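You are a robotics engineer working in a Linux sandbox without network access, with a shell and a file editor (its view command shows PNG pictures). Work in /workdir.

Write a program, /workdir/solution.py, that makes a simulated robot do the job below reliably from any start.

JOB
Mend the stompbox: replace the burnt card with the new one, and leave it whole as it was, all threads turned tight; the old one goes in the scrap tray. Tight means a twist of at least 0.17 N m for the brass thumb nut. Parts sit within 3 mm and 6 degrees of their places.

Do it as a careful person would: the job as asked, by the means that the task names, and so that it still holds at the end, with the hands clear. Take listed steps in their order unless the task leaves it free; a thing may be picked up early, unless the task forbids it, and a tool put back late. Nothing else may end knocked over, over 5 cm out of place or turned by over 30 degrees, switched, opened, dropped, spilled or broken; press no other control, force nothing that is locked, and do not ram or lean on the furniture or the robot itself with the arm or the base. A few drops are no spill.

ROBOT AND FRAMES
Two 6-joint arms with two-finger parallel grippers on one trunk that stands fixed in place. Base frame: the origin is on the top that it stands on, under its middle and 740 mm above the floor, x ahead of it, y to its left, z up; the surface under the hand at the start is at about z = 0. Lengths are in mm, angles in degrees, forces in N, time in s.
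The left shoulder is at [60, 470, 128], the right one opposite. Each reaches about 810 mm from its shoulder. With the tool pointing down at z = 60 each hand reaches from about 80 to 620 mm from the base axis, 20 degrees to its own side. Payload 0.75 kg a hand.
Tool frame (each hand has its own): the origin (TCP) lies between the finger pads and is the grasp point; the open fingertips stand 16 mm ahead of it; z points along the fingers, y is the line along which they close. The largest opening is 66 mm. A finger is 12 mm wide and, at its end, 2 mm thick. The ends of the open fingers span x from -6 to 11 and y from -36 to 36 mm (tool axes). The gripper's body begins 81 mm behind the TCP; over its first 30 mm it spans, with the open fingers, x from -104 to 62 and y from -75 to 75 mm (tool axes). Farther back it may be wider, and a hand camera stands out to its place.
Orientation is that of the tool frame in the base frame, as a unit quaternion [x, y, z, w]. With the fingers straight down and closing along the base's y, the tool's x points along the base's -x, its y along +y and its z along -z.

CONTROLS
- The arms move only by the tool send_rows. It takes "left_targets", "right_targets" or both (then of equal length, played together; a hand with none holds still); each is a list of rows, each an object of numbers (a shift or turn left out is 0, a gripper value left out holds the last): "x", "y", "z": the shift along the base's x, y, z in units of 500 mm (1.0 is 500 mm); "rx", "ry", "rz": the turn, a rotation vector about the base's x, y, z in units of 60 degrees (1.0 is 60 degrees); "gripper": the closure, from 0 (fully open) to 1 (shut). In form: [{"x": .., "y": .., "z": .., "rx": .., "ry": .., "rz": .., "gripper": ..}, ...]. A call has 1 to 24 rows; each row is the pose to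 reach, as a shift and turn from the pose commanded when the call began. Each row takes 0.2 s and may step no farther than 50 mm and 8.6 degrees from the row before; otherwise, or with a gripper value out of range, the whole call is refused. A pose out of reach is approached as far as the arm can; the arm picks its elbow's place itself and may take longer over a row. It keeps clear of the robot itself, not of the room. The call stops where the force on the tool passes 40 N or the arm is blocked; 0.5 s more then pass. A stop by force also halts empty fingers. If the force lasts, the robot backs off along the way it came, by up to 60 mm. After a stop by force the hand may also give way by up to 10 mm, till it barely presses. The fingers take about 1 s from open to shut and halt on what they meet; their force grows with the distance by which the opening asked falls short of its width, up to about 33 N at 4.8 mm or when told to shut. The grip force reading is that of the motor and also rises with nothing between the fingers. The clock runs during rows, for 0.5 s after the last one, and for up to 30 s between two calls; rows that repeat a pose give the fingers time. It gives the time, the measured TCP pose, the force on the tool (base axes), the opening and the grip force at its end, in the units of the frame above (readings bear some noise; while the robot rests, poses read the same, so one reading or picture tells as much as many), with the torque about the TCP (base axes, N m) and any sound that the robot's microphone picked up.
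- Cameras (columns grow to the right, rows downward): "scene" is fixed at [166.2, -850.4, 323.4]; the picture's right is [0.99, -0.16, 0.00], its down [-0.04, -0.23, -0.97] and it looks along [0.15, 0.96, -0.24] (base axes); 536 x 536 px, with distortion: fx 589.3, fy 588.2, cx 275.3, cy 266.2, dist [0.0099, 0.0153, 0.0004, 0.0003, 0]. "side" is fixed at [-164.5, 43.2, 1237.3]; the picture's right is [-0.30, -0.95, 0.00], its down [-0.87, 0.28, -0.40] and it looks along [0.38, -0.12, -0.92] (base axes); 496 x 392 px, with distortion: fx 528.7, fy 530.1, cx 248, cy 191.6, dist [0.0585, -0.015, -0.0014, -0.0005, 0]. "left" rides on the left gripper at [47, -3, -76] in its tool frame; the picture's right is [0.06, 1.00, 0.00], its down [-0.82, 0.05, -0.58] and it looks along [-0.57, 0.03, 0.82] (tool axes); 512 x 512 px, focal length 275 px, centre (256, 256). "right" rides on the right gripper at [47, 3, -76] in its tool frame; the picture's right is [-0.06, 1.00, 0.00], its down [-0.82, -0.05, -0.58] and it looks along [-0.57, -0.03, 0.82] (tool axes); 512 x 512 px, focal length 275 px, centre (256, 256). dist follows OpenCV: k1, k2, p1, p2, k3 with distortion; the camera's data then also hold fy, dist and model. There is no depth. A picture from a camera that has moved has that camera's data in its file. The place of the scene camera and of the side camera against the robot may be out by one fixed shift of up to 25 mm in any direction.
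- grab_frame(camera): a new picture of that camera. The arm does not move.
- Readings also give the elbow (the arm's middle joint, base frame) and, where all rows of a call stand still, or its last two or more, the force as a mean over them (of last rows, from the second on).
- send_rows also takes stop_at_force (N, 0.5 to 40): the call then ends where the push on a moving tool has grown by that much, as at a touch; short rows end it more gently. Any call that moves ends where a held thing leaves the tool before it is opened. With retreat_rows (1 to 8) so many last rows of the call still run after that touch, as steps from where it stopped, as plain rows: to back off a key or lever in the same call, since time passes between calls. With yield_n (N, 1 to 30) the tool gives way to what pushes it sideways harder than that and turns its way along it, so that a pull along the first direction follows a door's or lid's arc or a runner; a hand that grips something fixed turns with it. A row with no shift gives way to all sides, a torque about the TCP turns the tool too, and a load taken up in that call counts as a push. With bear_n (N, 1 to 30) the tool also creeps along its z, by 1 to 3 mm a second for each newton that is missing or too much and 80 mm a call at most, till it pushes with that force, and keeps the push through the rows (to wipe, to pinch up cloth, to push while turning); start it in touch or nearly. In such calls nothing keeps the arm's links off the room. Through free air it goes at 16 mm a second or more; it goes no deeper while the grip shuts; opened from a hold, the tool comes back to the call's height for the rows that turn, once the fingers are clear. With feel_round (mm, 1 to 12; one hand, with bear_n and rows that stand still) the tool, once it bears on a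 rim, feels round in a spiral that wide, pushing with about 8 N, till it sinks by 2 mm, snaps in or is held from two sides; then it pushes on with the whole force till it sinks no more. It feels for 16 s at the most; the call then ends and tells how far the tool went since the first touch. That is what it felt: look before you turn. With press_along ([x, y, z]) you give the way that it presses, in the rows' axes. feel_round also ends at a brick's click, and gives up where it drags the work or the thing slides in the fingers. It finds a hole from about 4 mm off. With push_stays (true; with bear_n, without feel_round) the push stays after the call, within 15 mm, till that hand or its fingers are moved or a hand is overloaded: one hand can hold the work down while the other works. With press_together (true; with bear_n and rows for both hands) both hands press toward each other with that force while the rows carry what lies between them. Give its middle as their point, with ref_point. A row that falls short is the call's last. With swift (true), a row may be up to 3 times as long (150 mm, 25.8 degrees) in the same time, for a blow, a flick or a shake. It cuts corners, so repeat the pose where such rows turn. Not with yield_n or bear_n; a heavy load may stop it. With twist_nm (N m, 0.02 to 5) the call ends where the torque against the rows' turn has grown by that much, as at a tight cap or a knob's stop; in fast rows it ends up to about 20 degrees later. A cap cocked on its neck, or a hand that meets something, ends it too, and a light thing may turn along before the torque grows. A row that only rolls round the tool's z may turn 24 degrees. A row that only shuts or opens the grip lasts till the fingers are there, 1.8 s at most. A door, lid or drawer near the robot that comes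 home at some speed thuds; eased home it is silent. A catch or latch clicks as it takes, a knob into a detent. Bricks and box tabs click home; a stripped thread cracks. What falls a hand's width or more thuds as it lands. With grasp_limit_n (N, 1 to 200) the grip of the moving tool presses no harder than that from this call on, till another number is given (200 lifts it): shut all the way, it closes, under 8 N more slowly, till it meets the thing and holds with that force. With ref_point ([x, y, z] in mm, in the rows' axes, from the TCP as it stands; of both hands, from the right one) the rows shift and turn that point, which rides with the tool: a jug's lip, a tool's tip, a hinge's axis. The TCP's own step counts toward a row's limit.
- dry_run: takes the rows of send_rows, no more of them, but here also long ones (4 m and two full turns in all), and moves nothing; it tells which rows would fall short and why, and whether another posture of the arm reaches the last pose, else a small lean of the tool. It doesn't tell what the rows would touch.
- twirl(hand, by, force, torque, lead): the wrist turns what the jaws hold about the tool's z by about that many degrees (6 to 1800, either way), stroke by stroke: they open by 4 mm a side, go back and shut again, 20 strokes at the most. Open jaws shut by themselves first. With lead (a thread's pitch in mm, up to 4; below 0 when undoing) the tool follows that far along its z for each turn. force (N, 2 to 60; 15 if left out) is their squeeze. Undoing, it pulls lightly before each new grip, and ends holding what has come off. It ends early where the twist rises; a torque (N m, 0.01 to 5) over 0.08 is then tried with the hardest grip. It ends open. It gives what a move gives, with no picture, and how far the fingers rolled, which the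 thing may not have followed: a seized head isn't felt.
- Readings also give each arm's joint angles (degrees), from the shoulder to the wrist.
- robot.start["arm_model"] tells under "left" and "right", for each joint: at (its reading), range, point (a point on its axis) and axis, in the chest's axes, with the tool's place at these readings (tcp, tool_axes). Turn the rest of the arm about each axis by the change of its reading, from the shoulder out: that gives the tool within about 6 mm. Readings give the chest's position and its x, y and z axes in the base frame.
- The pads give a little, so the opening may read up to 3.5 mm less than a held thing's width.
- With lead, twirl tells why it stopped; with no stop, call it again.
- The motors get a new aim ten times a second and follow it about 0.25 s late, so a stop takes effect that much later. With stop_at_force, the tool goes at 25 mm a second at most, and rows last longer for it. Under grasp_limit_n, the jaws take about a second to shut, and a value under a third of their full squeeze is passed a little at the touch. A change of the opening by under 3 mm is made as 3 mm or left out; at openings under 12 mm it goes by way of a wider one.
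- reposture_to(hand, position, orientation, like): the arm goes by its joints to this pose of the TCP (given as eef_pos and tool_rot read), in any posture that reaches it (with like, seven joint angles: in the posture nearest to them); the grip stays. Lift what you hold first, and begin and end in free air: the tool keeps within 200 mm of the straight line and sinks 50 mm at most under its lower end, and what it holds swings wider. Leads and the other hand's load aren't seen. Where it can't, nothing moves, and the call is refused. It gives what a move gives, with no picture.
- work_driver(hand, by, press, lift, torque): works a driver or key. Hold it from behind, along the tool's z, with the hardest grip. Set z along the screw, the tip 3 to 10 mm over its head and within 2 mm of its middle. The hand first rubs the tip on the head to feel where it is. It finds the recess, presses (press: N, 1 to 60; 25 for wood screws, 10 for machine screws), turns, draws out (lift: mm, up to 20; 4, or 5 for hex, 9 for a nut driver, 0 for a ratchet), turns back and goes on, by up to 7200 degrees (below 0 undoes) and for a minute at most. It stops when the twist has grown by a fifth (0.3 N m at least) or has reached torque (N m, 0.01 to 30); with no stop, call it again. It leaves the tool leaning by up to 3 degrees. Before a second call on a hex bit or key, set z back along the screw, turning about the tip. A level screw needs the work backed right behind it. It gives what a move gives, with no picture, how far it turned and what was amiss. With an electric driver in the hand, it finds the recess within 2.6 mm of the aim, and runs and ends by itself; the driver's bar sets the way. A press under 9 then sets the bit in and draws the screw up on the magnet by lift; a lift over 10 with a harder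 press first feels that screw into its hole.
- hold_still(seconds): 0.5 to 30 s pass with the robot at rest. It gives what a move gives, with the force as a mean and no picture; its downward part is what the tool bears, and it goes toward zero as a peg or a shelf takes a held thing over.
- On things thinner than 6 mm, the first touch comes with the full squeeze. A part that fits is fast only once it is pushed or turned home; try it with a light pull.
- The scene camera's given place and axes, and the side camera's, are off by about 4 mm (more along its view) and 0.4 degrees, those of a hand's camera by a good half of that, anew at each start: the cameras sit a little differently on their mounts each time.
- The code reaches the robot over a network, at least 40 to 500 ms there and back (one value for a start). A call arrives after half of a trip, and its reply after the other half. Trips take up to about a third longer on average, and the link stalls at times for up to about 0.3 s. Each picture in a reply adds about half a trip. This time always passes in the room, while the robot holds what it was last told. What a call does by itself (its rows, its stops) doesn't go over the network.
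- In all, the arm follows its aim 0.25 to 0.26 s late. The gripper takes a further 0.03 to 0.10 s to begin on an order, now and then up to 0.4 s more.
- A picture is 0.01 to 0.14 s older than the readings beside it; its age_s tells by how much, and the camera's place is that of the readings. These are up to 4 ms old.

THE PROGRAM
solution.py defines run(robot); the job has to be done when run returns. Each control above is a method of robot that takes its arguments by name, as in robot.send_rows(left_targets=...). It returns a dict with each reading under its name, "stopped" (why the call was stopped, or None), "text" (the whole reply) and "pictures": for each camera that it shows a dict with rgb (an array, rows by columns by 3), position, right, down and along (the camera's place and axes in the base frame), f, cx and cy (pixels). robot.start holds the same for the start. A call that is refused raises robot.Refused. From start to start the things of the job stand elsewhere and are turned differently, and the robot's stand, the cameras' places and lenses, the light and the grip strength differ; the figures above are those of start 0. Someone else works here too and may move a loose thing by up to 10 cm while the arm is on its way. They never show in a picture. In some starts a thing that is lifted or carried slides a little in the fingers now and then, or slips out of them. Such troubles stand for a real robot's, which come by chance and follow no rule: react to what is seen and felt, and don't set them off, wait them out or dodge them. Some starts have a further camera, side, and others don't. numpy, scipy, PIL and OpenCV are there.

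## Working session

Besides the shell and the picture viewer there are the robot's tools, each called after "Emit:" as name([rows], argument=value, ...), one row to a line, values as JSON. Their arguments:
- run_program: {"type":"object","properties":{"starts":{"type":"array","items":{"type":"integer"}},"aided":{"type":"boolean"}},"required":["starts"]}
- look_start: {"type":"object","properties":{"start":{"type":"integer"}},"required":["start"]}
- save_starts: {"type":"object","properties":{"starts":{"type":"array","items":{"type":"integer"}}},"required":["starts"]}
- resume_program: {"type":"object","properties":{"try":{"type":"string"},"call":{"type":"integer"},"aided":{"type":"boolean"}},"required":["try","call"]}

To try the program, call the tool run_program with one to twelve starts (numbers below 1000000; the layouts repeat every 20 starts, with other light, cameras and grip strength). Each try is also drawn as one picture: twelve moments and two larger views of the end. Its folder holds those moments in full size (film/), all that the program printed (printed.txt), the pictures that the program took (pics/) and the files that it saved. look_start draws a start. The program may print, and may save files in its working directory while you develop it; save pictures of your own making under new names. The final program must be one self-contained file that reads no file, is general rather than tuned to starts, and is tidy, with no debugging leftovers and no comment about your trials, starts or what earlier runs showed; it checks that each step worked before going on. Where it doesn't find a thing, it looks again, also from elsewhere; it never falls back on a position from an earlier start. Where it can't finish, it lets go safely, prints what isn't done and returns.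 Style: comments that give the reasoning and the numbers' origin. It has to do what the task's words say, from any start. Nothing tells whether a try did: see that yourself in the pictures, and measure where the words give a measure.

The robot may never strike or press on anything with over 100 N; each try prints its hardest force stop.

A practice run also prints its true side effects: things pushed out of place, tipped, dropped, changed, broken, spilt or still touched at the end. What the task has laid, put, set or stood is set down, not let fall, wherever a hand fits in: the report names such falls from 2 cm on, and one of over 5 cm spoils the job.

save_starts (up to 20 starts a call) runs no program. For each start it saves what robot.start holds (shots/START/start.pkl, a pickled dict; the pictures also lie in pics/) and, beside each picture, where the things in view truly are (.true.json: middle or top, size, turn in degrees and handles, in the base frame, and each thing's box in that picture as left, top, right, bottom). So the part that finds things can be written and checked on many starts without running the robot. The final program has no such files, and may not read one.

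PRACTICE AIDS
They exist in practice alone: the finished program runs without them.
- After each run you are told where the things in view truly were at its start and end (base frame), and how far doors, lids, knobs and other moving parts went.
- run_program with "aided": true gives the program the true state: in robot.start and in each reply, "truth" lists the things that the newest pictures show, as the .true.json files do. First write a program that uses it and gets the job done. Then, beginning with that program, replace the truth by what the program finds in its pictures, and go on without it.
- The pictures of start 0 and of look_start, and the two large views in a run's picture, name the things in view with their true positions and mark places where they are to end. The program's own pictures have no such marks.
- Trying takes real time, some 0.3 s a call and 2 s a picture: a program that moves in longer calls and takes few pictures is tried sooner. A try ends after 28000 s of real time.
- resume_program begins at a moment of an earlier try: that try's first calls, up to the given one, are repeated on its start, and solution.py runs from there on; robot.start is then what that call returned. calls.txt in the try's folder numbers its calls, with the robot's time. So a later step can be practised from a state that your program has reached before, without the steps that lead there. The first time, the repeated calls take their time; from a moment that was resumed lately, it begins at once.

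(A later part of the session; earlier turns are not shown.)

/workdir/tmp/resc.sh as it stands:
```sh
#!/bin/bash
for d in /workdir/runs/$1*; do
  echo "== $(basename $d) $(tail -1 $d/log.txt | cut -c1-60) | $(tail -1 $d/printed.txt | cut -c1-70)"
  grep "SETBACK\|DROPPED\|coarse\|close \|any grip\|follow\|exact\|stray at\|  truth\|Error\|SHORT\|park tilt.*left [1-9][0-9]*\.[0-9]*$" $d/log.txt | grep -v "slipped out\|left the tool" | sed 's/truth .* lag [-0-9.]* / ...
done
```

```bash
cd /workdir && cat src/c_arm.py src/d_hand.py
```

```text
# ---------------------------------------------------------------- moving an arm

# How stiff each joint is (N m/rad), from how far it gives under a known push.
STIFFNESS = np.array([43, 265, 227, 10, 117, 10])


class Arm:
    """One arm, in the poses that its motors read.

    Each joint rests anywhere within a dead band round its command. A move therefore leads each joint by half
    its band and ends with the command in the band's middle, where the joint stops creeping. The middle is
    learnt from where the joints come to rest.
    """

    def __init__(self, robot, side):
        self.robot, self.side = robot, side
        model = robot.start['arm_model'][side]
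        self.used = [j for j in range(7) if norm(model['axis'][j]) > 0.5]
        self.axes = np.array([np.array(model['axis'][j]) / norm(model['axis'][j]) for j in self.used])
        self.points = np.array(model['point'])[self.used] + robot.start['chest position']
        self.zero, self.range = np.array(model['at'])[self.used], np.array(model['range'])[self.used]
        self.home, self.heard = self.pose_in(robot.start), ''
        self.note(robot.start)
        self.sense = np.sign(self.axes[5] @ self.home[:3, 2])
        self.shoulder, self.wrist = self.points[1], apply(inv(self.home), self.points[4])
        self.span = norm(self.points[2] - self.points[1]) + norm(self.points[4] - self.points[2])
        self.learnt, self.doubt = np.zeros(6), np.full(6, 0.15 ** 2)
        self.settle()

    def settle(self):
        """Rows count from the last command, which neither the start nor a stop tells. Set it to stay in place."""
        self.aim = self.forward(self.joints + self.band(self.joints)[0])[0]
        with suppress(self.robot.Refused):
            self.note(self.robot.reposture_to(
                hand=self.side, position=self.aim[:3, 3].tolist(), like=self.reply[self.side + '_joint angles'],
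                orientation=Rotation.from_matrix(self.aim[:3, :3]).as_quat().tolist()))
            rep(self, 'settled')  #D

    def pose_in(self, reply):
        return pose(reply[self.side + '_eef_pos'], turn=Rotation.from_quat(reply[self.side + '_tool_rot']).as_rotvec(degrees=True))

    def note(self, reply):
        self.reply, self.read, self.width = reply, self.pose_in(reply), reply[self.side + '_grip_width']
        self.joints = self.solve(self.read, np.array(reply[self.side + '_joint angles'])[self.used])
        self.heard += str(reply.get('heard', ''))

    def forward(self, joints):
        """The tool's pose at these joint angles, and its change for a degree of each joint."""
        T, axes, points = np.eye(4), [], []
        turns = Rotation.from_rotvec(self.axes * (joints - self.zero)[:, None], degrees=True).as_matrix()
        for axis, point, turn in zip(self.axes, self.points, turns):
            axes.append(T[:3, :3] @ axis)
            points.append(apply(T, point))
            link = np.eye(4)
            link[:3, :3], link[:3, 3] = turn, point - turn @ point
            T = T @ link
        T = T @ self.home
        return T, np.c_[np.radians(np.cross(axes, T[:3, 3] - points)), axes].T

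    def solve(self, T, joints):
        joints = joints.copy()
        for _ in range(40):
            now, J = self.forward(joints)
            step = np.linalg.solve(J.T @ J + 1e-3 * np.eye(6), J.T @ between(now, T))
            joints += step / max(1, np.abs(step).max() / 15)
            if np.abs(step).max() < 0.003:
                break
        return joints

    def spare(self, T):
        """How much farther the arm could stretch its wrist at this pose."""
        return self.span - norm(apply(T, self.wrist) - self.shoulder)

    def can(self, T):
        """Whether the arm gets to this pose with room at its stops, and without straightening its wrist."""
        if self.spare(T) < 8:
            return False
        path, (low, high) = self.path(T, 40)[1:], self.range.T
        return path[:, 4].min() > 30 and np.all((low + 5 < path) & (path < high - 5))

    def roll_at(self, T):
        """About where the last joint stands at this pose, with the tool pointing down."""
        def against_arm(T):
            out = T[:2, 3] - self.shoulder[:2]
            return np.degrees(np.arctan2(out[1], out[0]) - np.arctan2(T[1, 1], T[0, 1]))
        return wrap(self.zero[5] + self.sense * (against_arm(T) - against_arm(self.home)))

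    def band(self, joints):
        """Middle and half width of each joint's dead band; the shoulder's grow with the lever of the arm's weight."""
        lever = abs(np.degrees(self.forward(joints)[1][2, 1]))
        return (self.learnt + [0, -0.0028 * (lever - 50), -0.5, 0, 0, 0],
                np.array([0.17, 0.0016 * lever, 0.42, 0.13, 0.15, 0.22]))

    def give(self, joints, force):
        """How far each joint gives under an upward force on the tool."""
        return np.degrees(np.degrees(self.forward(joints)[1][2]) / 1000 * force / STIFFNESS)

    def bend(self, force):
        """How far the tool gives under an upward force: 0.5 mm a newton with the arm bent, 1.7 stretched."""
        return (self.forward(self.joints)[1] @ self.give(self.joints, force))[2]

    def send(self, aims, grips=(), **options):
        """Play these commanded poses, one a row, with openings by row number. Tells whether all of them ran."""
        for first in range(0, len(aims), 24):
            rows = [dict(zip(('x', 'y', 'z', 'rx', 'ry', 'rz'), map(float, between(self.aim, T) / ([500] * 3 + [60] * 3))))
                    for T in aims[first:first + 24]]
            for k, opening in dict(grips).items():
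                if first <= k < first + 24:
                    rows[k - first]['gripper'] = float(np.clip(1 - opening / 66.0, 0, 1))
            reply = self.robot.send_rows(**{self.side + '_targets': rows}, **options)
            self.note(reply)
            self.aim = aims[first:first + 24][-1]
            if reply['stopped'] or any('out of reach' in key for key in reply):
                say('SHORT', reply['stopped'], {k: v for k, v in reply.items() if 'reach' in k})  #D
                self.settle()
                return False
        return True

    def spaced(self, aims):
        """These poses, with more between wherever a row would pass the 50 mm or 8.6 degrees allowed."""
        out = [self.aim]
        for T in aims:
            last, change = out[-1], between(out[-1], T)
            count = int(max(norm(change[:3]) / 48, norm(change[3:]) / 8)) + 1
            out += [moved_by(last, change * k / count) for k in range(1, count + 1)]
        return out[1:]

    def path(self, goal, step):
        """Joint angles from here straight to the goal, step mm apart at most; the wrist rolls the way that its stops allow."""
        start, end = self.joints, self.solve(goal, self.joints)
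        roll = np.r_[np.zeros(5), wrap(end[5]) - start[5]]
        change = between(self.read, self.forward(np.r_[end[:5], start[5]])[0])
        count = int(np.ceil(max(norm(change[:3]) / step, (norm(change[3:]) + abs(roll[5])) / 7.0, 1)))
        path = [start]
        for k in range(1, count + 1):
            path.append(self.solve(moved_by(self.read, change * k / count), np.r_[path[-1][:5], start[5]]) + roll * k / count)

    def move(self, goal, step=30.0, opening=None, learn=True):
        path = self.path(goal, step)
        lead, aims = np.zeros(6), []
        for before, joints in zip(path, path[1:]):
            middle, half = self.band(joints)
            lead = np.clip(lead + (joints - before) / 0.12, -1, 1)
            aims.append(self.forward(joints + middle + lead * half)[0])
        aims += [aims[-1]] * 2 + [self.forward(joints + middle)[0]]
        done = self.send(self.spaced(aims), {} if opening is None else {0: opening})
        JL.append((ROBOT[0].k - 1, self.side, path[0], joints, self.joints, lead, self.learnt.copy(), half, between(goal, self.read), learn))  #D
        self.doubt += 0.02 ** 2 + (0.002 * norm(joints - path[0])) ** 2
        if done and learn:
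            gain = (np.abs(lead) == 1) * self.doubt / (self.doubt + 0.2 ** 2)
            self.learnt += gain * np.clip(joints - self.joints, -0.5, 0.5)
            self.doubt *= 1 - gain
        return done

    def bear(self, goals, force):
        """Go through these poses with the joints wound up for a downward push of so many newtons.

        Just aiming lower would also push sideways, as the joints differ in stiffness.
        """
        aims, joints = [], self.joints
        for goal in goals:
            joints = self.solve(goal, joints)
            aims.append(self.forward(joints + self.band(joints)[0] - self.give(joints, force))[0])
        change = between(self.aim, aims[0])
        return self.send(self.spaced([moved_by(self.aim, change * k / 3) for k in (1, 2)] + aims + aims[-1:]))

    def set_opening(self, opening):
        self.send([self.aim], {0: opening})

    def roll(self, by, opening=None, **options):
        """Turn about the tool's own axis, 22 degrees a row, after setting the opening."""
        count = int(np.ceil(abs(by) / 22)) or 1
        aims = [self.aim @ pose(yaw=by * k / count) for k in (*range(count + 1), count)]
        return self.send(aims, {} if opening is None else {0: opening}, **options)

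    def wind(self, to, opening, height):
        """Open the fingers and roll the last joint to this angle, keeping the tool at that height.

        Rolling shakes the other joints loose, and a stretched arm then sinks by up to 6 mm.
        """
        self.roll(to - self.sense * self.joints[5], opening)
        say('   wind', '%.1f' % (self.read[2, 3] - height))  #D
        if abs(height - self.read[2, 3]) > 1.5:
            self.send([raised(self.aim, 0.8 * np.clip(height - self.read[2, 3], -2, 8))] * 2)

    def lean_on(self, force):
        """Wind the joints up for so many newtons more of downward push."""
        self.send([self.forward(self.solve(self.aim, self.joints) - self.give(self.joints, force))[0]] * 2)

    def twist(self):
        """The torque with which the wrist turns clockwise, its own friction included."""
        return -np.dot(self.reply[self.side + '_torque'], self.read[:3, 2])


# ---------------------------------------------------------------- a hand that sees

class Hand(Arm):
    """An arm with its camera. Poses here are the read ones, righted by the lean that level things show."""

    def __init__(self, robot, side):
        super().__init__(robot, side)
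        self.outward = np.sign(self.shoulder[1])
        view = View(robot.start['pictures'][side])
        self.given = self.mount = inv(self.home) @ view.read
        self.mount_worth = 1.0
        self.calibrate(view)
        self.lean, self.view = np.zeros(3), view
        self.part, self.grip, self.grip_width = None, np.eye(4), 0.0

    def calibrate(self, view):
        """Find where the camera truly sits against the fingers, if this picture shows them better than any before.

        The dark openings in the fingers have edges too, so the fit with the plainest step in brightness wins.
        """
        shape, view.front = fingers(self.width), []
        for shift in product((-3, 0, 3), (-3, 0, 3), (-5, 0, 5)):
            fit = view.fit(shape, inv(pose(shift) @ self.given), (3, 3, 3, 0.3, 0.3, 0.3), (10, 6, 4, 2), self.given[:3, 3])
            if fit.count > 50:
                points, normal, _ = view.outline(shape, fit.T, (), 2)
                at = view.pixels(apply(fit.T, points))[None]
                step = (view.sample(at + 1.5 * normal) - view.sample(at - 1.5 * normal)).mean(axis=2)
                worth = fit.share + np.clip((step - 15) / 40, 0, 1).mean()
                if worth > self.mount_worth:
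                    self.mount, self.mount_worth = inv(fit.T), worth
        view.front = [(shape, inv(self.mount))]
        say(self.side, 'mount', self.mount[:3, 3] - self.given[:3, 3], '%.2f' % self.mount_worth)  #D

    def swing(self, T):
        """The turn of the arm's plane; the lean comes from the joints, so it turns with that."""
        out = T[:2, 3] - self.shoulder[:2]
        return pose(yaw=np.degrees(np.arctan2(out[1], out[0])))[:3, :3]

    def tool(self, read=None):
        read = self.read if read is None else read
        return turned(read, self.swing(read) @ self.lean)

    def reading(self, T):
        return turned(T, -self.swing(T) @ self.lean)

    def reachable(self, T, margin=8.0):
        """The pose, tipped outward about the held part (or the TCP) as far as it takes to reach it."""
        about, axis = (T @ self.grip)[:3, 3], -self.swing(T)[:, 1]
        for _ in range(80):
            if self.spare(self.reading(T)) >= margin:
                break
            T = pose(about, turn=0.5 * axis) @ pose(-about) @ T
        return T

    # ------------------------------------------------------------ moving

    def go(self, T, within=None, step=30.0, opening=None):
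        """Move there, again if need be till the readings are within so many mm."""
        T = self.reachable(T)
        for attempt in range(4):
            done = self.move(self.reading(T), step, None if attempt else opening, learn=not attempt)
            self.check_grip()
            miss = between(self.tool(), T)
            if not done or within is None or max(norm(miss[:2]), abs(miss[2]) / 2, norm(miss[3:]) / 1.5) < within:
                break
        # Friction leaves the tool up to 6 mm off after one move; after several, 3 mm, or 5 with the arm stretched.
        if not done or -miss[2] > (9 if within is None else 3.5 + self.bend(2.0)):
            self.relax()
            raise Setback(f'the {self.side} hand met something on its way')

    def relax(self):
        self.move(self.read, learn=False)

    def travel(self, T, opening=None, top=64):
        """Go there by way of a height that clears everything; as a rule the nuts, at 64 mm, stand highest."""
        def lifted(T):
            lowest = T[2, 3] - 16 if self.part is None else apply(T @ self.grip, self.part.bounds)[:, 2].min()
            return raised(T, max(0, top + 18 - lowest))

        if between(self.tool(), lifted(self.tool()))[2] > 5:
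            self.go(lifted(self.tool()), step=15)
        self.go(lifted(T), opening=opening)
        if between(self.tool(), T)[2] < -8:
            self.go(T, step=20)

    # ------------------------------------------------------------ looking

    def look(self, behind=None):
        """A new picture. A held part is fitted anew, as it may have slid; behind is the thing that it hides."""
        picture = self.robot.grab_frame(camera=self.side)['pictures'][self.side]
        self.view = view = View(picture)
        self.read = view.read @ inv(self.given)
        self.joints = self.solve(self.read, self.joints)
        view.front = [(fingers(self.width), inv(self.mount))]
        keep(self, picture)  #D
        if self.part is not None:
            others = [] if behind is None else [(behind.shape, self.in_view(behind))]
            # All that shows of a nut is an arc of its top, which doesn't tell how deep it sits.
            T, depth = inv(self.mount) @ self.grip, 1.0 if self.part.period else 0.05
            fit = self.part.fit(view, T, (4, 3, 2), (1.5, 1.5, 1.5 * depth, 2, 2, 2), others)
            if fit.share < 0.75:
                tries = [self.part.fit(view, T @ pose((x, 0, z * depth)), (12, 8, 5, 3, 2), (5, 5, 5 * depth, 6, 10, 6), others)
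                         for x in (-4, 0, 4) for z in (-4, 0)]
                fit = max([fit, *tries], key=lambda other: other.share + 0.1 * (other is fit))
            drawn(self.part, fit, T, self.mount)  #D
            if fit.share > 0.45:
                self.grip = self.mount @ fit.T
            view.front.append((self.part.shape, inv(self.mount) @ self.grip))
        return view

    def in_view(self, thing):
        return inv(self.tool() @ self.mount) @ thing.pose

    def sight(self, thing, radius=30, view=None):
        """Look for the thing, standing level within radius of where it was, and tell whether it is there."""
        view = view or self.look(thing)
        fit = thing.find(view, self.in_view(thing), radius)
        T = fit and self.tool() @ self.mount @ fit.T
        if fit is None or norm(righting(T)) > 10 or abs(T[2, 3] - thing.pose[2, 3]) > 25:
            say('  #%d NOT FOUND' % (len(LOG) - 1), thing.name, radius, fit and (T[:3, 3], righting(T)))  #D
            return False
        self.adopt(thing, fit)
        return True

    def track(self, thing):
        """Look at the thing again, trusting the last sighting the more the less the hand has moved since.

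        From close by, or past a held part, too few edges show to tell its distance and tilt afresh.
        """
        hand, tool, lean, spread = thing.sighting
        if hand is not self:
            return self.sight(thing)
        self.lean = lean.copy()
        view, way = self.look(thing), between(tool, self.tool())
        drift = np.array([1, 1, 0.3, 0.15, 0.15, 0.4]) * (1 + (norm(way[:3]) + 2 * norm(way[3:])) / 60)
        fit = thing.fit(view, self.in_view(thing), (8, 5, 3, 2), np.hypot(spread, drift))
        if fit.share < 0.45 or fit.count < 30:
            say('  #%d LOST TRACK' % (len(LOG) - 1), thing.name, '%.2f' % fit.share, fit.count); LOG[-1]['fits'].append((thing.name, fit.T, fit.share, getattr(fit, 'dbg', None), None))  #D
            return self.sight(thing, view=view)
        self.adopt(thing, fit)
        return True

    def adopt(self, thing, fit):
        """Take the fit as the thing's pose. The thing stands level, so any tilt that it shows is the hand's lean."""
        drawn(thing, fit, self.in_view(thing), inv(fit.T), self)  #D
        if thing.period:
            self.lean += self.swing(self.read).T @ righting(self.tool() @ self.mount @ fit.T) / (1 + np.sum(fit.spread[3:5] ** 2))
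        thing.pose = levelled(self.tool() @ self.mount @ fit.T, thing.pivot)
        thing.sighting = self, self.tool(), self.lean.copy(), fit.spread

    def offset(self, thing, goal):
        """How far the held part (or the tool) is from the goal, a pose in the thing's frame."""
        return between(goal, inv(thing.pose) @ self.tool() @ self.grip)

    def align(self, thing, goal, within):
        """Move and look in turn till the held part (or the tool) is within so many mm of the goal."""
        for _ in range(5):
            self.go(thing.pose @ goal @ inv(self.grip), within=0.7 * within, step=10)
            if not self.track(thing):
                raise Setback(f'the {thing.name} was lost from sight')
            miss = between(self.tool() @ self.grip, self.reachable(thing.pose @ goal @ inv(self.grip)) @ self.grip)
            say('   align', miss)  #D
            if max(norm(miss[:2]), abs(miss[2]) / 2, norm(miss[3:5]) / 2.5, abs(miss[5]) / 1.5) < within:
                return
        if norm(miss[:2]) > 3 * within:
            raise Setback(f"the hand can't be lined up with the {thing.name}")

    # ------------------------------------------------------------ holding and feeling

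    def spans(self, width):
        """Whether the shut fingers are on a thing that wide: the pads give, so the opening reads a little less."""
        return width - 4.5 < self.width < width + 2

    def hold(self, part, width):
        self.set_opening(0)
        say('hold', part.name, self.width)  #D
        if not self.spans(width):
            raise Setback(f"the {part.name} isn't between the fingers")
        self.part, self.grip, self.grip_width = part, inv(self.tool()) @ part.pose, self.width

    def check_grip(self):
        if self.part is not None and self.width < self.grip_width - 5:
            part, part.astray = self.part, True
            self.release(min(self.grip_width + 16, 66))
            raise Setback(f'the {part.name} slipped out of the fingers')

    def release(self, opening):
        if self.part is not None:
            self.part.pose = self.tool() @ self.grip
        self.part, self.grip = None, np.eye(4)
        self.set_opening(opening)

    def lower(self, depth):
        """Sink by up to depth, and tell whether something was met: then the arm falls behind by what 3 N bend it."""
        goal, behind = self.read.copy(), 1.5 + self.bend(3.0)
        step = np.clip(behind / 2, 1.5, 2.5)
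        for _ in range(int(np.ceil((depth + behind) / step))):
            goal = raised(goal, -step)
            done = self.move(goal, learn=False)
            self.check_grip()
            say('   lower', between(goal, self.read)[:3], 'behind %.1f' % behind)  #D
            if not done or self.read[2, 3] - goal[2, 3] > behind:
                return True
        return False

    def seek(self, thing, seat, rim, play):
        """Start the held part in its seat, whose rim is so many mm high. Tells how far it has sunk past the rim.

        The arm is too soft sideways to slide a part about, so it tries one spot after another. The pictures are good
        to about 0.8 mm; each miss makes the spots within play mm of it unlikely, and the likeliest one left comes next.
        """
        def over(spot, height):
            return thing.pose @ seat @ pose((*spot, height)) @ inv(self.grip)

        # The first touch gives the rim's height as the readings have it. A nut sinks too little to tell whether it
        # is in, so it is put 3.5 mm off: across the arm's plane, as a push makes the tool creep along that plane.
        aside = thing.pose[:3, :3].T @ self.swing(self.read)[:, 1] * (0 if self.part.period else 3.5)
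        self.go(over(aside[:2], rim + 6), within=1.0, step=8)
        touched = self.lower(rim + 10)
        felt = self.offset(thing, seat)[2]
        say('   rim felt at %.1f of' % felt, rim, self.offset(thing, seat))  #D
        if touched and self.part.period and felt < rim / 2:
            return rim - felt
        if not touched or abs(felt - rim) > 6:
            raise Setback(f"the {self.part.name} didn't meet its seat at the height that the pictures gave")
        if not self.part.period:
            # The picture fixed the nut's direction from the camera; the touch fixes how far off it is.
            ray = apply(self.grip, self.part.high * [0, 0, 1]) - self.mount[:3, 3]
            self.grip, felt = pose(ray / ray[2] * (felt - rim)) @ self.grip, rim

        spots = np.mgrid[-3:3.1:0.2, -3:3.1:0.2]
        chance = np.exp(-0.5 * (norm(spots, axis=0) / 0.8) ** 2) + 0.003
        drift = np.zeros(2)
        for _ in range(16):
            self.go(raised(self.tool(), felt + 2.5 - self.offset(thing, seat)[2]))
            spot = spots.reshape(2, -1)[:, cv2.GaussianBlur(chance, (0, 0), play / 0.2).argmax()]
            self.go(over(spot - drift, felt + 2.5), within=1.0, step=10)
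            self.move(self.reading(self.reachable(over(spot - drift, felt - 3 - self.bend(1.5)))), step=2, learn=False)
            self.check_grip()
            at = self.offset(thing, seat)
            say('   peck', spot, at)  #D
            if at[2] < felt - 2.2:
                self.lower(rim + 2)
                return felt - self.offset(thing, seat)[2]
            chance *= 1 - 0.8 * (np.abs(spots - at[:2, None, None]).max(axis=0) < play)
            drift, felt = drift + 0.4 * (at[:2] - spot), max(felt, at[2] - 1.5)
        raise Setback(f"the {self.part.name} won't go into its place")
```

```bash
cd /workdir && tmp/resc.sh 040_start21; tmp/resc.sh 040_start36
```

```text
== 040_start21 321 ===== end cpu 105 t=722 | Not done: plug in the new card; put the cover back; tighten the first 
210 DROPPED burnt card from [ 348.08 -201. 26.42]
217 #25 coarse burnt card 0.35 [ 353.53 -199.45 16.27] tilt 4
224 #28 close burnt card 0.35 [ 351.73 -197.84 15.07] tilt 5 (np.float64(0.9390243902439024), 154)
224 stray at [ 353.17 -197.2 3.81] tilt 2 room -52 reach 400
224 truth burnt car 351,-204,17/-81/0
252 DROPPED new card from [429.25 22.27 59.67]
259 #36 coarse new card 0.12 [440.7 29.05 28.56] tilt 58
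266 #39 close new card 0.08 [443.38 27.03 22.35] tilt 56 (np.float64(0.870722433460076), 229)
266 stray at [432.49 30.71 18.68] tilt 56 room -41 reach 576
266 truth new card 443,25,27/-106/57
266 SETBACK the fingers can't get at the new card
268 #40 coarse new card 0.12 [442.76 27.51 24.59] tilt 58
275 #43 close new card 0.08 [444.17 27.4 22.3 ] tilt 52 (np.float64(0.9198473282442748), 241)
275 stray at [432.79 30.92 18.44] tilt 56 room -41 reach 576
275 truth new card 443,25,27/-106/57
275 SETBACK the fingers can't get at the new card
277 #44 coarse new card 0.12 [443.34 27.61 22.56] tilt 57
284 #47 close new card 0.09 [444.46 27.27 22.03] tilt 52 (np.float64(0.8796992481203008), 234)
284 stray at [432.63 30.61 18.17] tilt 56 room -41 reach 576
284 truth new card 443,25,27/-106/57
284 SETBACK the fingers can't get at the new card
286 #48 coarse new card 0.11 [444.56 27.89 20.37] tilt 56
293 #51 close new card 0.06 [443.68 27.33 22.95] tilt 56 (np.float64(0.9114391143911439), 247)
293 stray at [432.64 30.93 18.71] tilt 56 room -41 reach 576
293 truth new card 443,25,27/-106/57
293 SETBACK the fingers can't get at the new card
295 #52 coarse new card 0.13 [443.61 28.05 24.15] tilt 57
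302 #55 close new card 0.09 [444.42 26.99 20.07] tilt 52 (np.float64(0.9282868525896414), 233)
302 stray at [432.53 30.39 17.88] tilt 56 room -41 reach 576
302 truth new card 443,25,27/-106/57
302 SETBACK the fingers can't get at the new card
304 #56 coarse new card 0.11 [443.24 26.86 21.84] tilt 55
311 #59 close new card 0.07 [442.86 26.49 25.26] tilt 56 (np.float64(0.9080459770114943), 237)
311 stray at [432.39 30.72 18.61] tilt 56 room -41 reach 576
311 truth new card 443,25,27/-106/57
311 SETBACK the fingers can't get at the new card
313 #60 coarse new card 0.10 [444.71 27.18 20.51] tilt 54
320 #63 close new card 0.08 [444.14 27.35 21.37] tilt 53 (np.float64(0.8981132075471698), 238)
320 stray at [432.95 30.69 17.91] tilt 56 room -41 reach 576
320 truth new card 443,25,27/-106/57
320 SETBACK the fingers can't get at the new card
== 040_start36 1023 ===== end cpu 141 t=2124 | The stompbox is mended.
207 DROPPED burnt card from [259.67 -76.98 49.09]
214 #28 coarse burnt card 0.33 [264.5 -83.74 33.29] tilt 8
220 #31 close burnt card 0.34 [256.46 -74.48 14.48] tilt 5 (np.float64(0.9135802469135802), 148)
220 stray at [258.51 -72.43 -0.68] tilt 1 room 2 reach 444
220 truth burnt car 258,-80,13/-62/0
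220 any grip cost 2 17.7 tilt 1 against 0 squeeze 0
223 #32 follow 0.24 [ 10.81 -18.61 27.49]
223 exact False
229 SETBACK the burnt card isn't between the fingers
233 #33 coarse burnt card 0.33 [264.94 -85.6 33.97] tilt 13
239 #36 close burnt card 0.31 [255.93 -75.22 14.85] tilt 5 (np.float64(0.8641975308641975), 140)
239 stray at [258.41 -72.36 -0.42] tilt 1 room 2 reach 444
239 truth burnt car 258,-80,13/-62/0
239 any grip cost 2 17.7 tilt 1 against 0 squeeze 0
242 #37 follow 0.22 [ 9.34 -15.92 28.68]
242 exact False
247 SETBACK the burnt card isn't between the fingers
251 #38 coarse burnt card 0.33 [264.77 -85.8 34.43] tilt 12
257 #41 close burnt card 0.30 [256.28 -75.12 12.97] tilt 4 (np.float64(0.8703703703703703), 141)
257 stray at [258.52 -72.54 -0.85] tilt 1 room 2 reach 444
257 truth burnt car 258,-80,13/-62/0
257 any grip cost 2 17.7 tilt 1 against 0 squeeze 0
260 #42 follow 0.21 [ 9.24 -15.02 27.69]
260 exact False
265 SETBACK the burnt card isn't between the fingers
269 #43 coarse burnt card 0.32 [264.18 -85.5 37.28] tilt 12
275 #46 close burnt card 0.32 [256.99 -74.6 13.2 ] tilt 4 (np.float64(0.8641975308641975), 140)
275 stray at [258.61 -72.63 -0.73] tilt 1 room 2 reach 444
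275 truth burnt car 258,-80,13/-62/0
275 any grip cost 2 17.7 tilt 1 against 0 squeeze 0
278 #47 follow 0.25 [ 7.96 -12.39 19.97]
278 exact False
283 SETBACK the burnt card isn't between the fingers
287 #48 coarse burnt card 0.34 [252.4 -75.99 27.75] tilt 25
293 #51 close burnt card 0.30 [256.32 -74.87 18.65] tilt 8 (np.float64(0.8232044198895028), 149)
293 stray at [256.49 -73.43 -0.87] tilt 1 room 2 reach 442
293 truth burnt car 258,-80,13/-62/0
293 any grip cost 2 17.7 tilt 1 against 0 squeeze 0
296 #52 follow 0.24 [ 10.89 -14.44 26.48]
296 exact False
301 SETBACK the burnt card isn't between the fingers
305 #53 coarse burnt card 0.33 [264.92 -85.58 32.35] tilt 12
311 #56 close burnt card 0.33 [256.88 -74.72 12.61] tilt 4 (np.float64(0.9135802469135802), 148)
311 stray at [258.53 -72.77 -0.86] tilt 1 room 2 reach 444
311 truth burnt car 258,-80,13/-62/0
311 any grip cost 2 17.7 tilt 1 against 0 squeeze 0
314 #57 follow 0.29 [ 4.08 -9.91 9.39]
314 exact False
407 DROPPED new card from [210.04 38.77 21.93]
410 SETBACK the left hand met something on its way
424 #76 coarse new card 0.28 [311.7 79.8 19.31] tilt 27
430 #79 close new card 0.28 [311.11 78.94 17.19] tilt 30 (np.float64(0.9517543859649122), 217)
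430 stray at [309.24 73.51 2.31] tilt 29 room 35 reach 468
430 truth new card 312,76,14/-10/32
430 any grip cost 16 21.7 tilt 9 against 20 squeeze 0
433 #80 follow 0.32 [3.34 3.99 7.97]
433 exact [ 2.24 -0.55 0.78 0.24 -0.6 0.08]
530 DROPPED cover from [ 76.35 173.05 41.98]
537 #99 coarse cover 0.41 [ 67.3 158. 62.72] tilt 110
543 #102 close cover 0.53 [ 76.59 170.66 20.37] tilt 179 (np.float64(1.0), 172)
543 stray at [ 75.83 171.71 -0.29] tilt 3 room 27 reach 299
543 truth 
605 DROPPED nut from [174.12 81.53 75.07]
611 #117 coarse nut 0.50 [185.46 94.51 66.17] tilt 86
617 #120 close nut 0.40 [186.4 95.43 63.69] tilt 85 False
617 stray at [181.85 88.58 62.96] tilt 85 room -16 reach 401
617 truth brass thu 187,91,59/150/90 brass thu 342,-22,9/177/0
617 any grip cost 36 25 tilt 45 against 40 squeeze 0
621 #121 follow 0.48 [ 3.55 -5.91 -2.34]
621 exact False
630 park tilt 39.89643474192567 20 left 19.896434769018786
809 DROPPED nut from [242.88 -0.91 52.92]
891 SETBACK the nut won't go into its place
```

```bash
cd /workdir && cat src/b_stray.py && sed -n '/^class Thing/,$p' src/b_parts.py
```

```text
# ---------------------------------------------------------------- finding a part that has fallen

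def hand_points(opening):
    """Points along the fingers' edges and on the gripper's body, in the tool's frame."""
    edges = [np.linspace(solid.low, solid.high, 12).reshape(-1, 3) for solid in fingers(opening)]
    return np.vstack(edges + [np.mgrid[-104:62:7j, -75:75:6j, -111:-81:2j].reshape(3, -1).T])


class Relief:
    """The heights of the bench and of what is on it, 3 mm apart; each thing counts as margin mm wider than it is.

    Behind x = back the leaflet may rise, at 54 degrees.
    """

    def __init__(self, things, floor, back, margin):
        self.things, self.floor, self.back = things, floor, back
        x, y = np.mgrid[-60:660:3, -540:540:3]
        spots = np.c_[x.ravel(), y.ravel(), np.full(x.size, 200.0)]
        depth = np.full(len(spots), 200.0 - floor)
        for thing in things:
            down = np.tile(-thing.pose[2, :3], (len(spots), 1))
            cast(thing.shape, apply(inv(thing.pose), spots), down, depth, np.zeros(len(spots), int))
        width = 2 * (margin // 3) + 1
        heights = cv2.dilate(200 - depth.reshape(x.shape), cv2.getStructuringElement(cv2.MORPH_ELLIPSE, (width, width)))
        self.heights = np.maximum(heights, 1.37 * (x - back))

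    def clearance(self, points):
        """How far the lowest of each set of points is above it."""
        cells = np.clip(np.rint((points[..., :2] + (60, 540)) / 3), 0, np.array(self.heights.shape) - 1).astype(int)
        return (points[..., 2] - self.heights[cells[..., 0], cells[..., 1]]).min(axis=-1)

    def room(self, points):
        """The clearance, or the distance from the robot's trunk if that is less; the robot keeps 75 mm from its axis."""
        return np.minimum(self.clearance(points), norm(points[..., :2], axis=-1).min(axis=-1) - 75)


class Stray:
    """What a part looks like from all sides: 150 spots and their colours for each of 300 directions."""

    def __init__(self, shape):
        self.rng, self.shape = np.random.default_rng(0), shape
        z, spiral = np.linspace(-1, 1, 300), np.radians(137.5) * np.arange(300)
        self.directions = np.c_[np.sqrt(1 - z * z) * np.cos(spiral), np.sqrt(1 - z * z) * np.sin(spiral), z]
        corners = np.vstack([solid.starts for solid in shape])
        self.middle = (corners.min(axis=0) + corners.max(axis=0)) / 2
        self.size = norm(corners - self.middle, axis=1).max()
        spots, colours, areas = [], [], []
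        # This sequence fills a square evenly, however early it is cut off.
        square = (np.arange(3000)[:, None] * [0.7548777, 0.5698403] % 1 * 2 - 1) * self.size
        for direction in self.directions:
            eyes = self.middle + 200 * direction + square @ np.linalg.svd(direction[None])[2][1:]
            depth, colour = np.full(len(eyes), 1e6), np.zeros(len(eyes), int)
            cast(shape, eyes, np.tile(-direction, (len(eyes), 1)), depth, colour)
            hits = np.resize(np.flatnonzero(depth < 1e6), 150)
            spots.append(eyes[hits] - depth[hits, None] * direction - self.middle)
            colours.append(colour[hits])
            areas.append(np.mean(depth < 1e6))
        self.spots, self.colours, self.areas = np.array(spots, np.float32), np.array(colours), np.array(areas)
        self.hull = corners[np.argmax(corners @ self.directions[::5].T, axis=0)] - self.middle

    def votes(self, view, relief):
        """For each colour and pixel, how much better that colour explains it than the known things do; and their depth."""
        x, y = np.meshgrid(np.arange(4, view.size[0], 8), np.arange(4, view.size[1], 8))
        depth, expected = (image.reshape(x.shape) for image in view.cast(np.c_[x.ravel(), y.ravel()], view.scene(relief.things)))
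        # A greyish patch with no sharp edge within 12 px is bare table, however deep the shadow on it.
        sharp = norm(np.gradient(view.logs[..., 2]), axis=0) > 0.02
        known = np.maximum((1 - cv2.dilate(np.float32(sharp), np.ones((25, 25)))) * (norm((view.logs - PALETTE[0])[..., :2], axis=2) < 0.25), 0.45)
        for colour in set(expected.ravel()) - {0, UNKNOWN}:
            near = cv2.resize(cv2.dilate(np.float32(expected == colour), np.ones((5, 5))), tuple(map(int, view.size)))
            known = np.maximum(known, near * view.likeness(NAMES[colour]))
        votes, free = np.zeros((len(NAMES), *known.shape), np.float32), view.clear()
        for colour in set(self.colours.ravel()) - {UNKNOWN}:
            votes[colour] = (view.likeness(NAMES[colour]) - known) * free
        return votes, depth

    def climb(self, views, relief, turns, middle, near, nimble):
        """Let the best of these poses climb to where the part best explains the pictures; nimble scales their turning.

        Gives the best pose and the mean vote for it (0.55 at most). The cameras' places disagree by a few mm,
        so the part's middle may differ a little from picture to picture. Votes against count little at first,
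        or poses that are out of sight would beat those that are nearly right.
        """
        evidence = [self.votes(view, relief) for view in views]

        def judge(strict):
            R, mean = turns.as_matrix().astype(np.float32).transpose(0, 2, 1), middles.mean(axis=0)
            # Most parts land upright, and few on their ends. The readings' heights are good to 10 mm.
            doubt = 0.01 * (1 - R[:, 2, 2]) + 0.2 * np.maximum(np.abs(R[:, 0, 2]) - 0.6, 0)
            doubt += 0.005 * np.maximum(np.abs(relief.clearance(self.hull @ R + mean[:, None])) - 10, 0)
            doubt += 0.05 * np.maximum(mean[:, 0] - relief.back - 15, 0) + 0.001 * np.var(middles, axis=0).sum(axis=1)
            # Parts fall 35 mm at most, and seldom bounce farther than 40.
            doubt += 0.0015 * np.maximum(norm((mean - near)[:, :2], axis=1) - 40, 0)
            worth, means = 0, []
            for view, (votes, depth), at in zip(views, evidence, middles):
                k = np.argmax(np.einsum('nij,nj->ni', R, view.pose[:3, 3] - at) @ self.directions.T, axis=1)
                seen = self.spots[k] @ (R @ np.float32(view.pose[:3, :3])) + np.float32(apply(inv(view.pose), at))[:, None]
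                x, y = np.moveaxis(np.clip(np.rint(view.pixels(seen)), 0, view.size - 1).astype(int), -1, 0)
                vote = votes[self.colours[k], y, x] * (depth[y // 8, x // 8] > seen[..., 2] - 15)
                vote = np.maximum(vote, strict * vote)
                means.append(vote.mean(axis=1))
                worth += self.areas[k] * np.sum((vote - doubt[:, None]) / np.maximum(np.sum(seen ** 2, axis=2), 1e4), axis=1)
            return worth, np.median(means, axis=0)

        middles, best = np.array([middle] * len(views)), np.arange(len(middle))
        worth, vote = judge(0.1)
        for kept, step, strict in np.geomspace((300, 5, 0.1), (12, 0.25, 10), 30):
            best = np.repeat(best[np.argsort(-worth[best])[:int(kept)]], 24)
            size = 2 + len(views), len(best)
            change = self.rng.normal(0, step, (*size, 3)) * (self.rng.random((*size, 1)) < 0.35)
            change[:, ::24] = 0
            turns = Rotation.from_rotvec(nimble * change[0] / self.size) * turns[best]
            middles = middles[:, best] + change[1] + 0.7 * change[2:]
            worth, vote = judge(min(strict, 1))
            # Each pose leaves only its best variant, so that unlike poses stay in the race.
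            best = worth.reshape(-1, 24).argmax(axis=1) + np.arange(0, len(worth), 24)
        k = worth.argmax()
        self.dbg = middles[:, k] - middles[:, k].mean(axis=0)  #D
        return pose(middles[:, k].mean(axis=0), turn=turns[k].as_rotvec(degrees=True)) @ pose(-self.middle), vote[k]

    def locate(self, views, relief, near, radius, count=40000):
        """Climb from random poses that rest on the relief within radius of near."""
        tilts = self.rng.normal(0, 1, (count, 3)) * [1, 1, 0] * self.rng.choice([0.05, 0.3, 2.0], (count, 1))
        turns = Rotation.from_rotvec(tilts) * Rotation.from_rotvec(self.rng.uniform(-np.pi, np.pi, (count, 1)) * [0, 0, 1])
        middle = near + self.rng.uniform(-radius, radius, (count, 3))
        middle[:, 2] -= relief.clearance(self.hull @ turns.as_matrix().transpose(0, 2, 1) + middle[:, None])
        return self.climb(views, relief, turns, middle, near, 1.5)

    def follow(self, view, relief, T):
        """Climb from a known pose without turning it."""
        middle = apply(T, self.middle) + self.rng.normal(0, 4, (30, 3))
        return self.climb([view], relief, Rotation.from_matrix([T[:3, :3]] * 30), middle, middle[0], 0)
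class Thing:
    """A part, and its pose as a hand last saw it.

    period is the turn after which it looks the same (0 if round), least the share of its outline that has to be found.
    A loose part also has its whole shape, and its grips: a point, the axis along which the fingers close, and the width.
    """

    def __init__(self, name, shape, colours, period=360, least=0.62, whole=None, grips=()):
        self.name, self.colours, self.period, self.least = name, colours, period, least
        self.whole, self.grips = whole or shape, grips
        self.pose, self.sighting, self.astray = None, None, False
        self.reshape(shape)

    def reshape(self, shape):
        self.shape, self.spots = shape, {name: spots for name, spots in swatches(shape, self.colours).items() if len(spots)}
        corners = np.vstack([solid.starts for solid in shape])
        self.low, self.high = corners.min(axis=0), corners.max(axis=0)
        self.middle = (self.low + self.high) / 2
        self.pivot = np.r_[self.middle[:2], 0.3 * self.low[2] + 0.7 * self.high[2]]
        self.size = norm((self.high - self.low)[:2]) / 2
        self.bounds = self.low + np.mgrid[0:1:7j, 0:1:3j, 0:2].reshape(3, -1).T * (self.high - self.low)

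    def gaps(self, points):
        """How far these points lie outside the part's footprint."""
        local = apply(inv(self.pose), points)[..., :2]
        beyond = np.maximum(self.low[:2] - local, local - self.high[:2])
        return np.where(beyond.max(axis=-1) > 0, norm(np.maximum(beyond, 0), axis=-1), beyond.max(axis=-1))

    def fit(self, view, T, reaches, slack=(8, 8, 8, 4, 4, 6), others=()):
        # A round top says little about its tilt and nothing about its turn.
        slack = slack if self.period else (*slack[:3], 0.7, 0.7, 0.01)
        return view.fit(self.shape, T, slack, reaches, self.pivot, others)

    def believes(self, fit):
        return fit.share >= self.least and fit.count >= 35 and fit.spread[:2].max() < 1.5

    def find(self, view, T, radius):
        """The fit of the part within radius of T, or None. The nearest and cheapest guesses come first."""
        step = max(1.5, self.size / 30)

        def refined(T):
            return [self.fit(view, near, (12, 8, 5, 3, 2))
                    for _, near in view.search(self.spots, T, 8 * step, 12 * bool(self.period), step)[:1]]

        fits = [self.fit(view, T, (6, 4, 2))]
        if fits[0].share < 0.85 or not self.believes(fits[0]):
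            fits += refined(T)
        if not any(map(self.believes, fits)):
            wide = self.period / 2 if radius > 50 else 15 * bool(self.period)
            for _, place in view.search(self.spots, T, radius, wide, max(4.0, 3 * step)):
                fits += [fit for yaw in range(0, self.period or 1, 90) for fit in refined(place @ pose(yaw=yaw))]
        return max(filter(self.believes, fits), key=lambda fit: fit.share * fit.count, default=None)

    def sharpen(self, views, starts, others):
        """The pose whose edges fit best in any of the pictures, from any of these starts, or None if none fits."""
        most, T = 0, None
        for view, start in product(views, starts):
            fit = self.fit(view, inv(view.pose) @ start, (10, 7, 5, 3, 2), (6, 6, 6, 12, 12, 8), view.scene(others))
            # The cover has the same outline either way up, so upright counts for a little more.
            worth = fit.share ** 2 * fit.count * (1 + 0.1 * (view.pose @ fit.T)[2, 2])
            if fit.share > 0.7 and fit.count > 60 and worth > most:
                most, T = worth, view.pose @ fit.T
                self.dbg = fit.share, fit.count  #D
        return T

    def resolve(self, views, T, others):
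        """Make a pose exact that was found by colours alone; these often mistake one face for another.

        A straight fall and other upright poses are tried as well. An upright card leans by up to 32 degrees on its connector.
        """
        def rolled(T, rolls):
            return [T @ pose(self.middle, turn=(roll, 0, 0)) @ pose(-self.middle) for roll in rolls]

        starts, level = rolled(T, (0, -12, 12, 90, 180, 270)), pose(apply(T, self.middle) - self.middle)
        starts += [raised(levelled(self.pose), -fall) for fall in (10, 25, 40, 55)]
        for view in views:
            for _, near in view.search(self.spots, inv(view.pose) @ level, 40, 90, 3)[:1]:
                for yaw in range(0, self.period, 180):
                    starts += rolled(view.pose @ near @ pose(yaw=yaw), (0, -25, 25))
        return self.sharpen(views, starts, others)


class Nut(Thing):
    def overturned(self, view, T):
        """Upside down, a nut has the same outline, but its hub carries the dark hole 4.2 mm higher."""
        hole = np.mgrid[-2:2.1:0.5, -2:2.1:0.5, 0:1].reshape(3, -1).T
        low, high = (view.sample(view.pixels(apply(T, hole + (0, 0, z)))[None]).mean() for z in (15, 20.5))
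        return high < low

    def find(self, view, T, radius):
        fit = super().find(view, T, radius)
        return None if fit is None or self.overturned(view, fit.T) else fit

    def resolve(self, views, T, others):
        """If its top and its hole fit as level circles, the nut stands one way up or the other; else the answer is None."""
        rim, below, shares, overturned = pose(apply(T, (0, 0, 10.3))), pose((0, 0, -10.3)), [], []
        for view in views:
            level = inv(view.pose) @ rim @ below
            fits = [view.fit(NUT_FACE, start, (8, 8, 8, 0.7, 0.7, 0.01), (8, 5, 3, 2), self.pivot, view.scene(others))
                    for _, start in [(0, level), *view.search(self.spots, level, 12, 0, 1.5)[:1]]]
            fit = max(fits, key=lambda fit: fit.share * fit.count)
            shares.append(fit.share)
            overturned.append(self.overturned(view, fit.T))
        self.dbg = shares, overturned  #D
        # A level nut gets 0.6 to 1, a leaning one up to 0.45.
        return rim @ pose(turn=(180 * (np.mean(overturned) > 0.5), 0, 0)) @ below if np.median(shares) > 0.55 else None


class Cover(Thing):
    def fit(self, view, T, reaches, slack=(8, 8, 8, 4, 4, 6), others=()):
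        """The vents are 8 mm apart, and a fit can lock on to them one out."""
        fit = super().fit(view, T, reaches, slack, others)
        if 0.4 < fit.share < 0.9:
            shifted = [view.fit(self.shape, fit.T @ pose((x, 0, 0)), slack, (5, 3, 2), self.pivot, others) for x in (-8, 8)]
            fit = max([fit, *shifted], key=lambda other: other.share)
        return fit


class Tray(Thing):
    """Its shiny walls have no steady colour, so it is known by four straight, sharp edges.

    A wide search also asks for a plain grey floor between them.
    """

    def find(self, view, T, radius):
        reach = 2 * (radius // 2) + 90
        y, x = np.mgrid[-reach:reach + 1:2, -reach:reach + 1:2]
        at = view.pixels(apply(T, np.dstack([x, y, np.full_like(x, 25)]))).astype(np.float32)
        # A plan of the rim's plane, at 2 mm a pixel.
        logs, free = (cv2.remap(np.float32(image), at, None, cv2.INTER_LINEAR) for image in (view.logs, view.clear()))
        free = cv2.erode(np.float32(free > 0.9), np.ones((7, 7)))
        vivid = cv2.dilate(np.float32(norm((logs - PALETTE[0])[..., :2], axis=2) > 0.25), np.ones((3, 3)))
        slope = np.dstack([cv2.Sobel(logs[..., 2], -1, *order) for order in ((1, 0), (0, 1))]) / 0.15
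        busy = np.maximum(vivid, np.clip(norm(slope, axis=2) - 0.5, 0, 1))

        def mean(image, turn, xs, ys, least):
            kernel = np.zeros((91, 91), np.float32)
            kernel[tuple(np.rint(45 + np.array(list(product(xs, ys))) @ turn.T / 2).astype(int).T[::-1])] = 1
            total, seen = (cv2.filter2D(np.float32(part), -1, kernel / kernel.sum()) for part in (image * free, free))
            return total / np.maximum(seen, least)

        scores, yaws = [], range(-88, 92, 4) if radius > 50 else range(-16, 17, 4)
        for yaw in yaws:
            turn = pose(yaw=yaw)[:2, :2]
            steep = np.abs(slope @ turn)
            edges = cv2.dilate(np.clip(steep - 2 * steep[..., ::-1] - 0.5, 0, 1), np.ones((3, 3))) * (1 - vivid[..., None])
            scores.append((mean(edges[..., 0], turn, (-69, 69), range(-45, 46), 0.7)
                           + mean(edges[..., 1], turn, range(-60, 61), (-54, 54), 0.7)) / 2
                          - mean(busy, turn, range(-44, 45, 2), range(-30, 31, 2), 0.3) * (radius > 50))
        scores = np.array(scores) * (np.hypot(x, y) <= radius)
        k, row, column = np.unravel_index(scores.argmax(), scores.shape)
        say('tray score %.2f' % scores.max())  #D
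        # The tray scores 0.7 to 1, the leaflet's panels and the box's plate up to 0.5.
        return Fit(T @ pose((x[row, column], y[row, column], 0), yaws[k])) if scores.max() > 0.6 else None
```

```bash
cd /workdir && cat src/z_dev.py tmp/dbg.py tmp/vs.py tmp/t51.py; cd tmp && python vs.py "[('040_start36',[28,31,32])]" 3 512
```

```text
import pickle, os, time, traceback
np.set_printoptions(suppress=True,linewidth=220,precision=2)
LOG=[]; JL=[]; OUT=open('log.txt','w'); ROBOT=[None]
def say(*a): print(ROBOT[0].k-1,*a,file=OUT,flush=True)
def mark(t): say('=====',t,'t=%.0f'%ROBOT[0].t())
def keep(hand,picture):
    LOG.append(dict(tag='%d'%(ROBOT[0].k-1),hand=hand.side,pic=picture,w=hand.width,mount=hand.mount,tool=hand.tool(),fits=[],truth=ROBOT[0].calls[ROBOT[0].k-1][2].get('truth')))
def drawn(thing,fit,prior,frame,hand=None):
    LOG[-1]['fits'].append((thing.name,fit.T,fit.share,getattr(fit,'dbg',None),prior))
    if hand is None: say('  #%d held'%(len(LOG)-1),thing.name,'%.2f'%fit.share,fit.count,'moved',between(frame@prior,frame@fit.T),'at',(frame@fit.T)[:3,3],'sd',fit.spread)
    else:
        W=hand.tool()@hand.mount@fit.T; d=between(np.eye(4),inv(prior)@fit.T)
        say('  #%d %s saw'%(len(LOG)-1,hand.side[0]),thing.name,'%.2f'%fit.share,fit.count,'at',W[:3,3],'%.1f'%yaw_of(W),'moved',d[[0,1,2,5]],'lean',hand.lean[:2],'spare %.0f'%hand.spare(hand.read))
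def rep(H,tag,names=()):
    r=H.reply; s=H.side
    say(tag,r['stopped'] or '',H.read[:3,3],'f',r[s+'_ft_force'],'tq %.2f'%(np.array(r[s+'_torque'])@H.read[:3,2]),'w',H.width,r[s+'_finger_force'],'q6 %.1f'%H.joints[5],'lag %.2f'%(H.solve(H.aim,H.joints)-H.joints)[5],{k:v for k,v in r.items() if not k.startswith(('left_','right_','chest','left joints','right joints','stops so')) and k not in('t','text','stopped','truth','pictures')} or '',' '.join('%s %d,%d,%d/%d/%d'%(t['name'][:9],*t['centre'],t['yaw'],t['tilt']) for t in r.get('truth',[]) if t['name'] in names and 'centre' in t))
class Rec:
    def __init__(self,robot,replay=None,upto=0):
        self.robot=robot; self.Refused=robot.Refused
        self.calls=[('start',{},robot.start)]
        if replay: self.calls=pickle.load(open('/workdir/runs/%s/calls.pkl'%replay,'rb'))[:upto+1]
        self.start=self.calls[0][2]; self.k=1
    def t(self): return max(c[2].get('t',0) for c in self.calls[:self.k])
    def __getattr__(self,name):
        def call(**kw):
            if self.k<len(self.calls):
                n,a,r=self.calls[self.k]; self.k+=1
                assert n==name,(self.k-1,n,name)
                return r
            r=getattr(self.robot,name)(**kw)
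            self.calls.append((name,kw,r)); self.k+=1
            if 'heard' in r: say('HEARD',r['heard'])
            return r
        return call
_run=run
def run(robot):
    ROBOT[0]=Rec(robot,*REPLAY); t0=time.process_time()
    try: _run(ROBOT[0])
    except Exception: say(traceback.format_exc()); print(traceback.format_exc()[-600:])
    finally:
        mark('end cpu %.0f'%(time.process_time()-t0))
        pickle.dump(JL,open('jl.pkl','wb')); pickle.dump(LOG,open('log.pkl','wb')); pickle.dump(ROBOT[0].calls,open('calls.pkl','wb'))

# artificial drops: DROP(part, nth hold) -> bool
STATE=dict(n=0,t=None,rng=None,done=0)
_hold,_send=Hand.hold,Arm.send
def hold(self,part,width):
    _hold(self,part,width); STATE['n']+=1
    if STATE['rng'] is None: STATE['rng']=np.random.default_rng(int(abs(ROBOT[0].start['left_eef_pos'][0]*977+ROBOT[0].start['pictures']['left']['rgb'].mean()*1000))+SEED)
    STATE['t']=DROP(part,STATE); STATE['z']=self.read[2,3]; STATE['t0']=None
def send(self,aims,grips=(),**o):
    if STATE['t'] is not None and getattr(self,'part',None) is not None and not grips:
        if STATE['t0'] is None and aims[-1][2,3]>self.aim[2,3]+10: STATE['t0']=ROBOT[0].t()
        if STATE['t0'] is not None and self.read[2,3]>STATE['z']-100:
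            k=max(3,int((STATE['t0']+STATE['t']-ROBOT[0].t()-0.3)/0.2))
            if k<len(aims)+2:
                k=min(k,len(aims)-1); STATE['t']=None; STATE['done']+=1
                _send(self,aims[:k+2],{k:min(self.width+10,66)}); say('DROPPED',self.part.name,'from',(self.tool()@self.grip)[:3,3])
                _send(self,[self.aim],{0:0}); self.settle(); return False
    return _send(self,aims,grips,**o)
Hand.hold,Arm.send=hold,send
def strayed(part,view,T): LOG[-1].setdefault('stray',[]).append((part.name,inv(view.pose)@T))
"""rp(run, method, nth): replay a run offline with the solution of that run until the nth call of a Bench method; gives (job,args)."""
import sys,os,pickle,numpy as np
def rp(run,method,nth=1,after=0,src=None):
    os.makedirs('/tmp/rp',exist_ok=True); os.chdir('/tmp/rp')
    G={'__name__':'sol'}; exec(open(src or '/workdir/runs/%s/solution.py'%run).read(),G)
    class Refused(Exception): pass
    class Stop(BaseException): pass
    class Dummy:
        start=None
    Dummy.Refused=Refused
    R=G['Rec'](Dummy(),run,10**6); G['ROBOT'][0]=R; got=[]; cls=G['Job']; orig=getattr(cls,method); cnt=[0]
    def hook(self,*a,**k):
        if R.k>after:
            cnt[0]+=1
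            if cnt[0]==nth: got.append((self,a)); raise Stop
        return orig(self,*a,**k)
    setattr(cls,method,hook); cls.withdraw=lambda self:None
    try: G['_run'](R)
    except Stop: pass
    setattr(cls,method,orig)
    return G,got[0][0],got[0][1]
from w import *
SH={'thumb nut':NUT_WHOLE,'cover':COVER,'new card':NEW_CARD,'burnt card':BURNT_CARD}
ims=[]; sz=int(sys.argv[3]) if len(sys.argv)>3 else 300
for run,ks in eval(sys.argv[1]):
    L=pickle.load(open('/workdir/runs/%s/log.pkl'%run,'rb'))
    for k in ks:
        e=L[k]; v=view(e); im=v.rgb[...,::-1].copy()
        for j,(n,T) in enumerate(e.get('stray',[])):
            eye=inv(T)[:3,3]
            for s in SH[n]:
                fc=s.normals@eye>s.offsets; m=fc[s.faces[:,0]]|fc[s.faces[:,1]]
                if len(s.low)==20: m&=np.arange(60)<40
                for a,b in zip(s.starts[m],s.ends[m]):
                    p,q=[tuple(np.rint(np.clip(v.pixels(apply(T,x)),-3e3,3e3)*8).astype(int)) for x in (a,b)]; cv2.line(im,p,q,[(255,255,0),(0,255,0)][j%2],1,cv2.LINE_AA,3)
        im=cv2.resize(im,(sz,sz),interpolation=cv2.INTER_AREA); cv2.putText(im,'%d'%k,(3,15),0,0.5,(0,255,255),1); ims.append(im)
show(ims,int(sys.argv[2]))
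from dbg import rp
import pickle
G,job,(hand,part)=rp('038_start21','any_grip',1,180); globals().update({k:v for k,v in G.items() if not k.startswith('__')})
relief=job.relief(part,3); print(job.back,part.pose.round(2),hand.side)
rows=[]
for rank,(point,closing,width) in enumerate(part.grips):
    frame=pose(point); frame[:3,:3]=np.roll(np.linalg.svd([closing])[2],1,axis=0).T; frame[:3,0]=np.cross(frame[:3,1],frame[:3,2])
    points=np.vstack([hand_points(width+5),hand_points(min(width+14,66))])
    for pitch,yaw in product(range(0,360,10),(0,180)):
        tool=frame@pose(turn=(0,pitch,0))@pose(yaw=yaw)@pose(np.negative(PADS)); T=part.pose@tool
        tilt=np.degrees(np.arccos(-T[2,2]))
        if tilt>51 or rank not in(0,1,3,4): continue
        hit=any(np.any(np.all(apply(tool,points)@s.normals.T<s.offsets+1.3,axis=1)) for s in part.whole)
        clear=min(relief.room(apply(T,points-(0,0,b))) for b in (0,15,30,45))
        if yaw==0 and pitch%20==0: print(point,pitch,yaw,'tilt %.0f'%tilt,hit,'clear %.0f'%clear,'spare %.0f'%hand.spare(hand.reading(T)),hand.can(hand.reading(T)))
```

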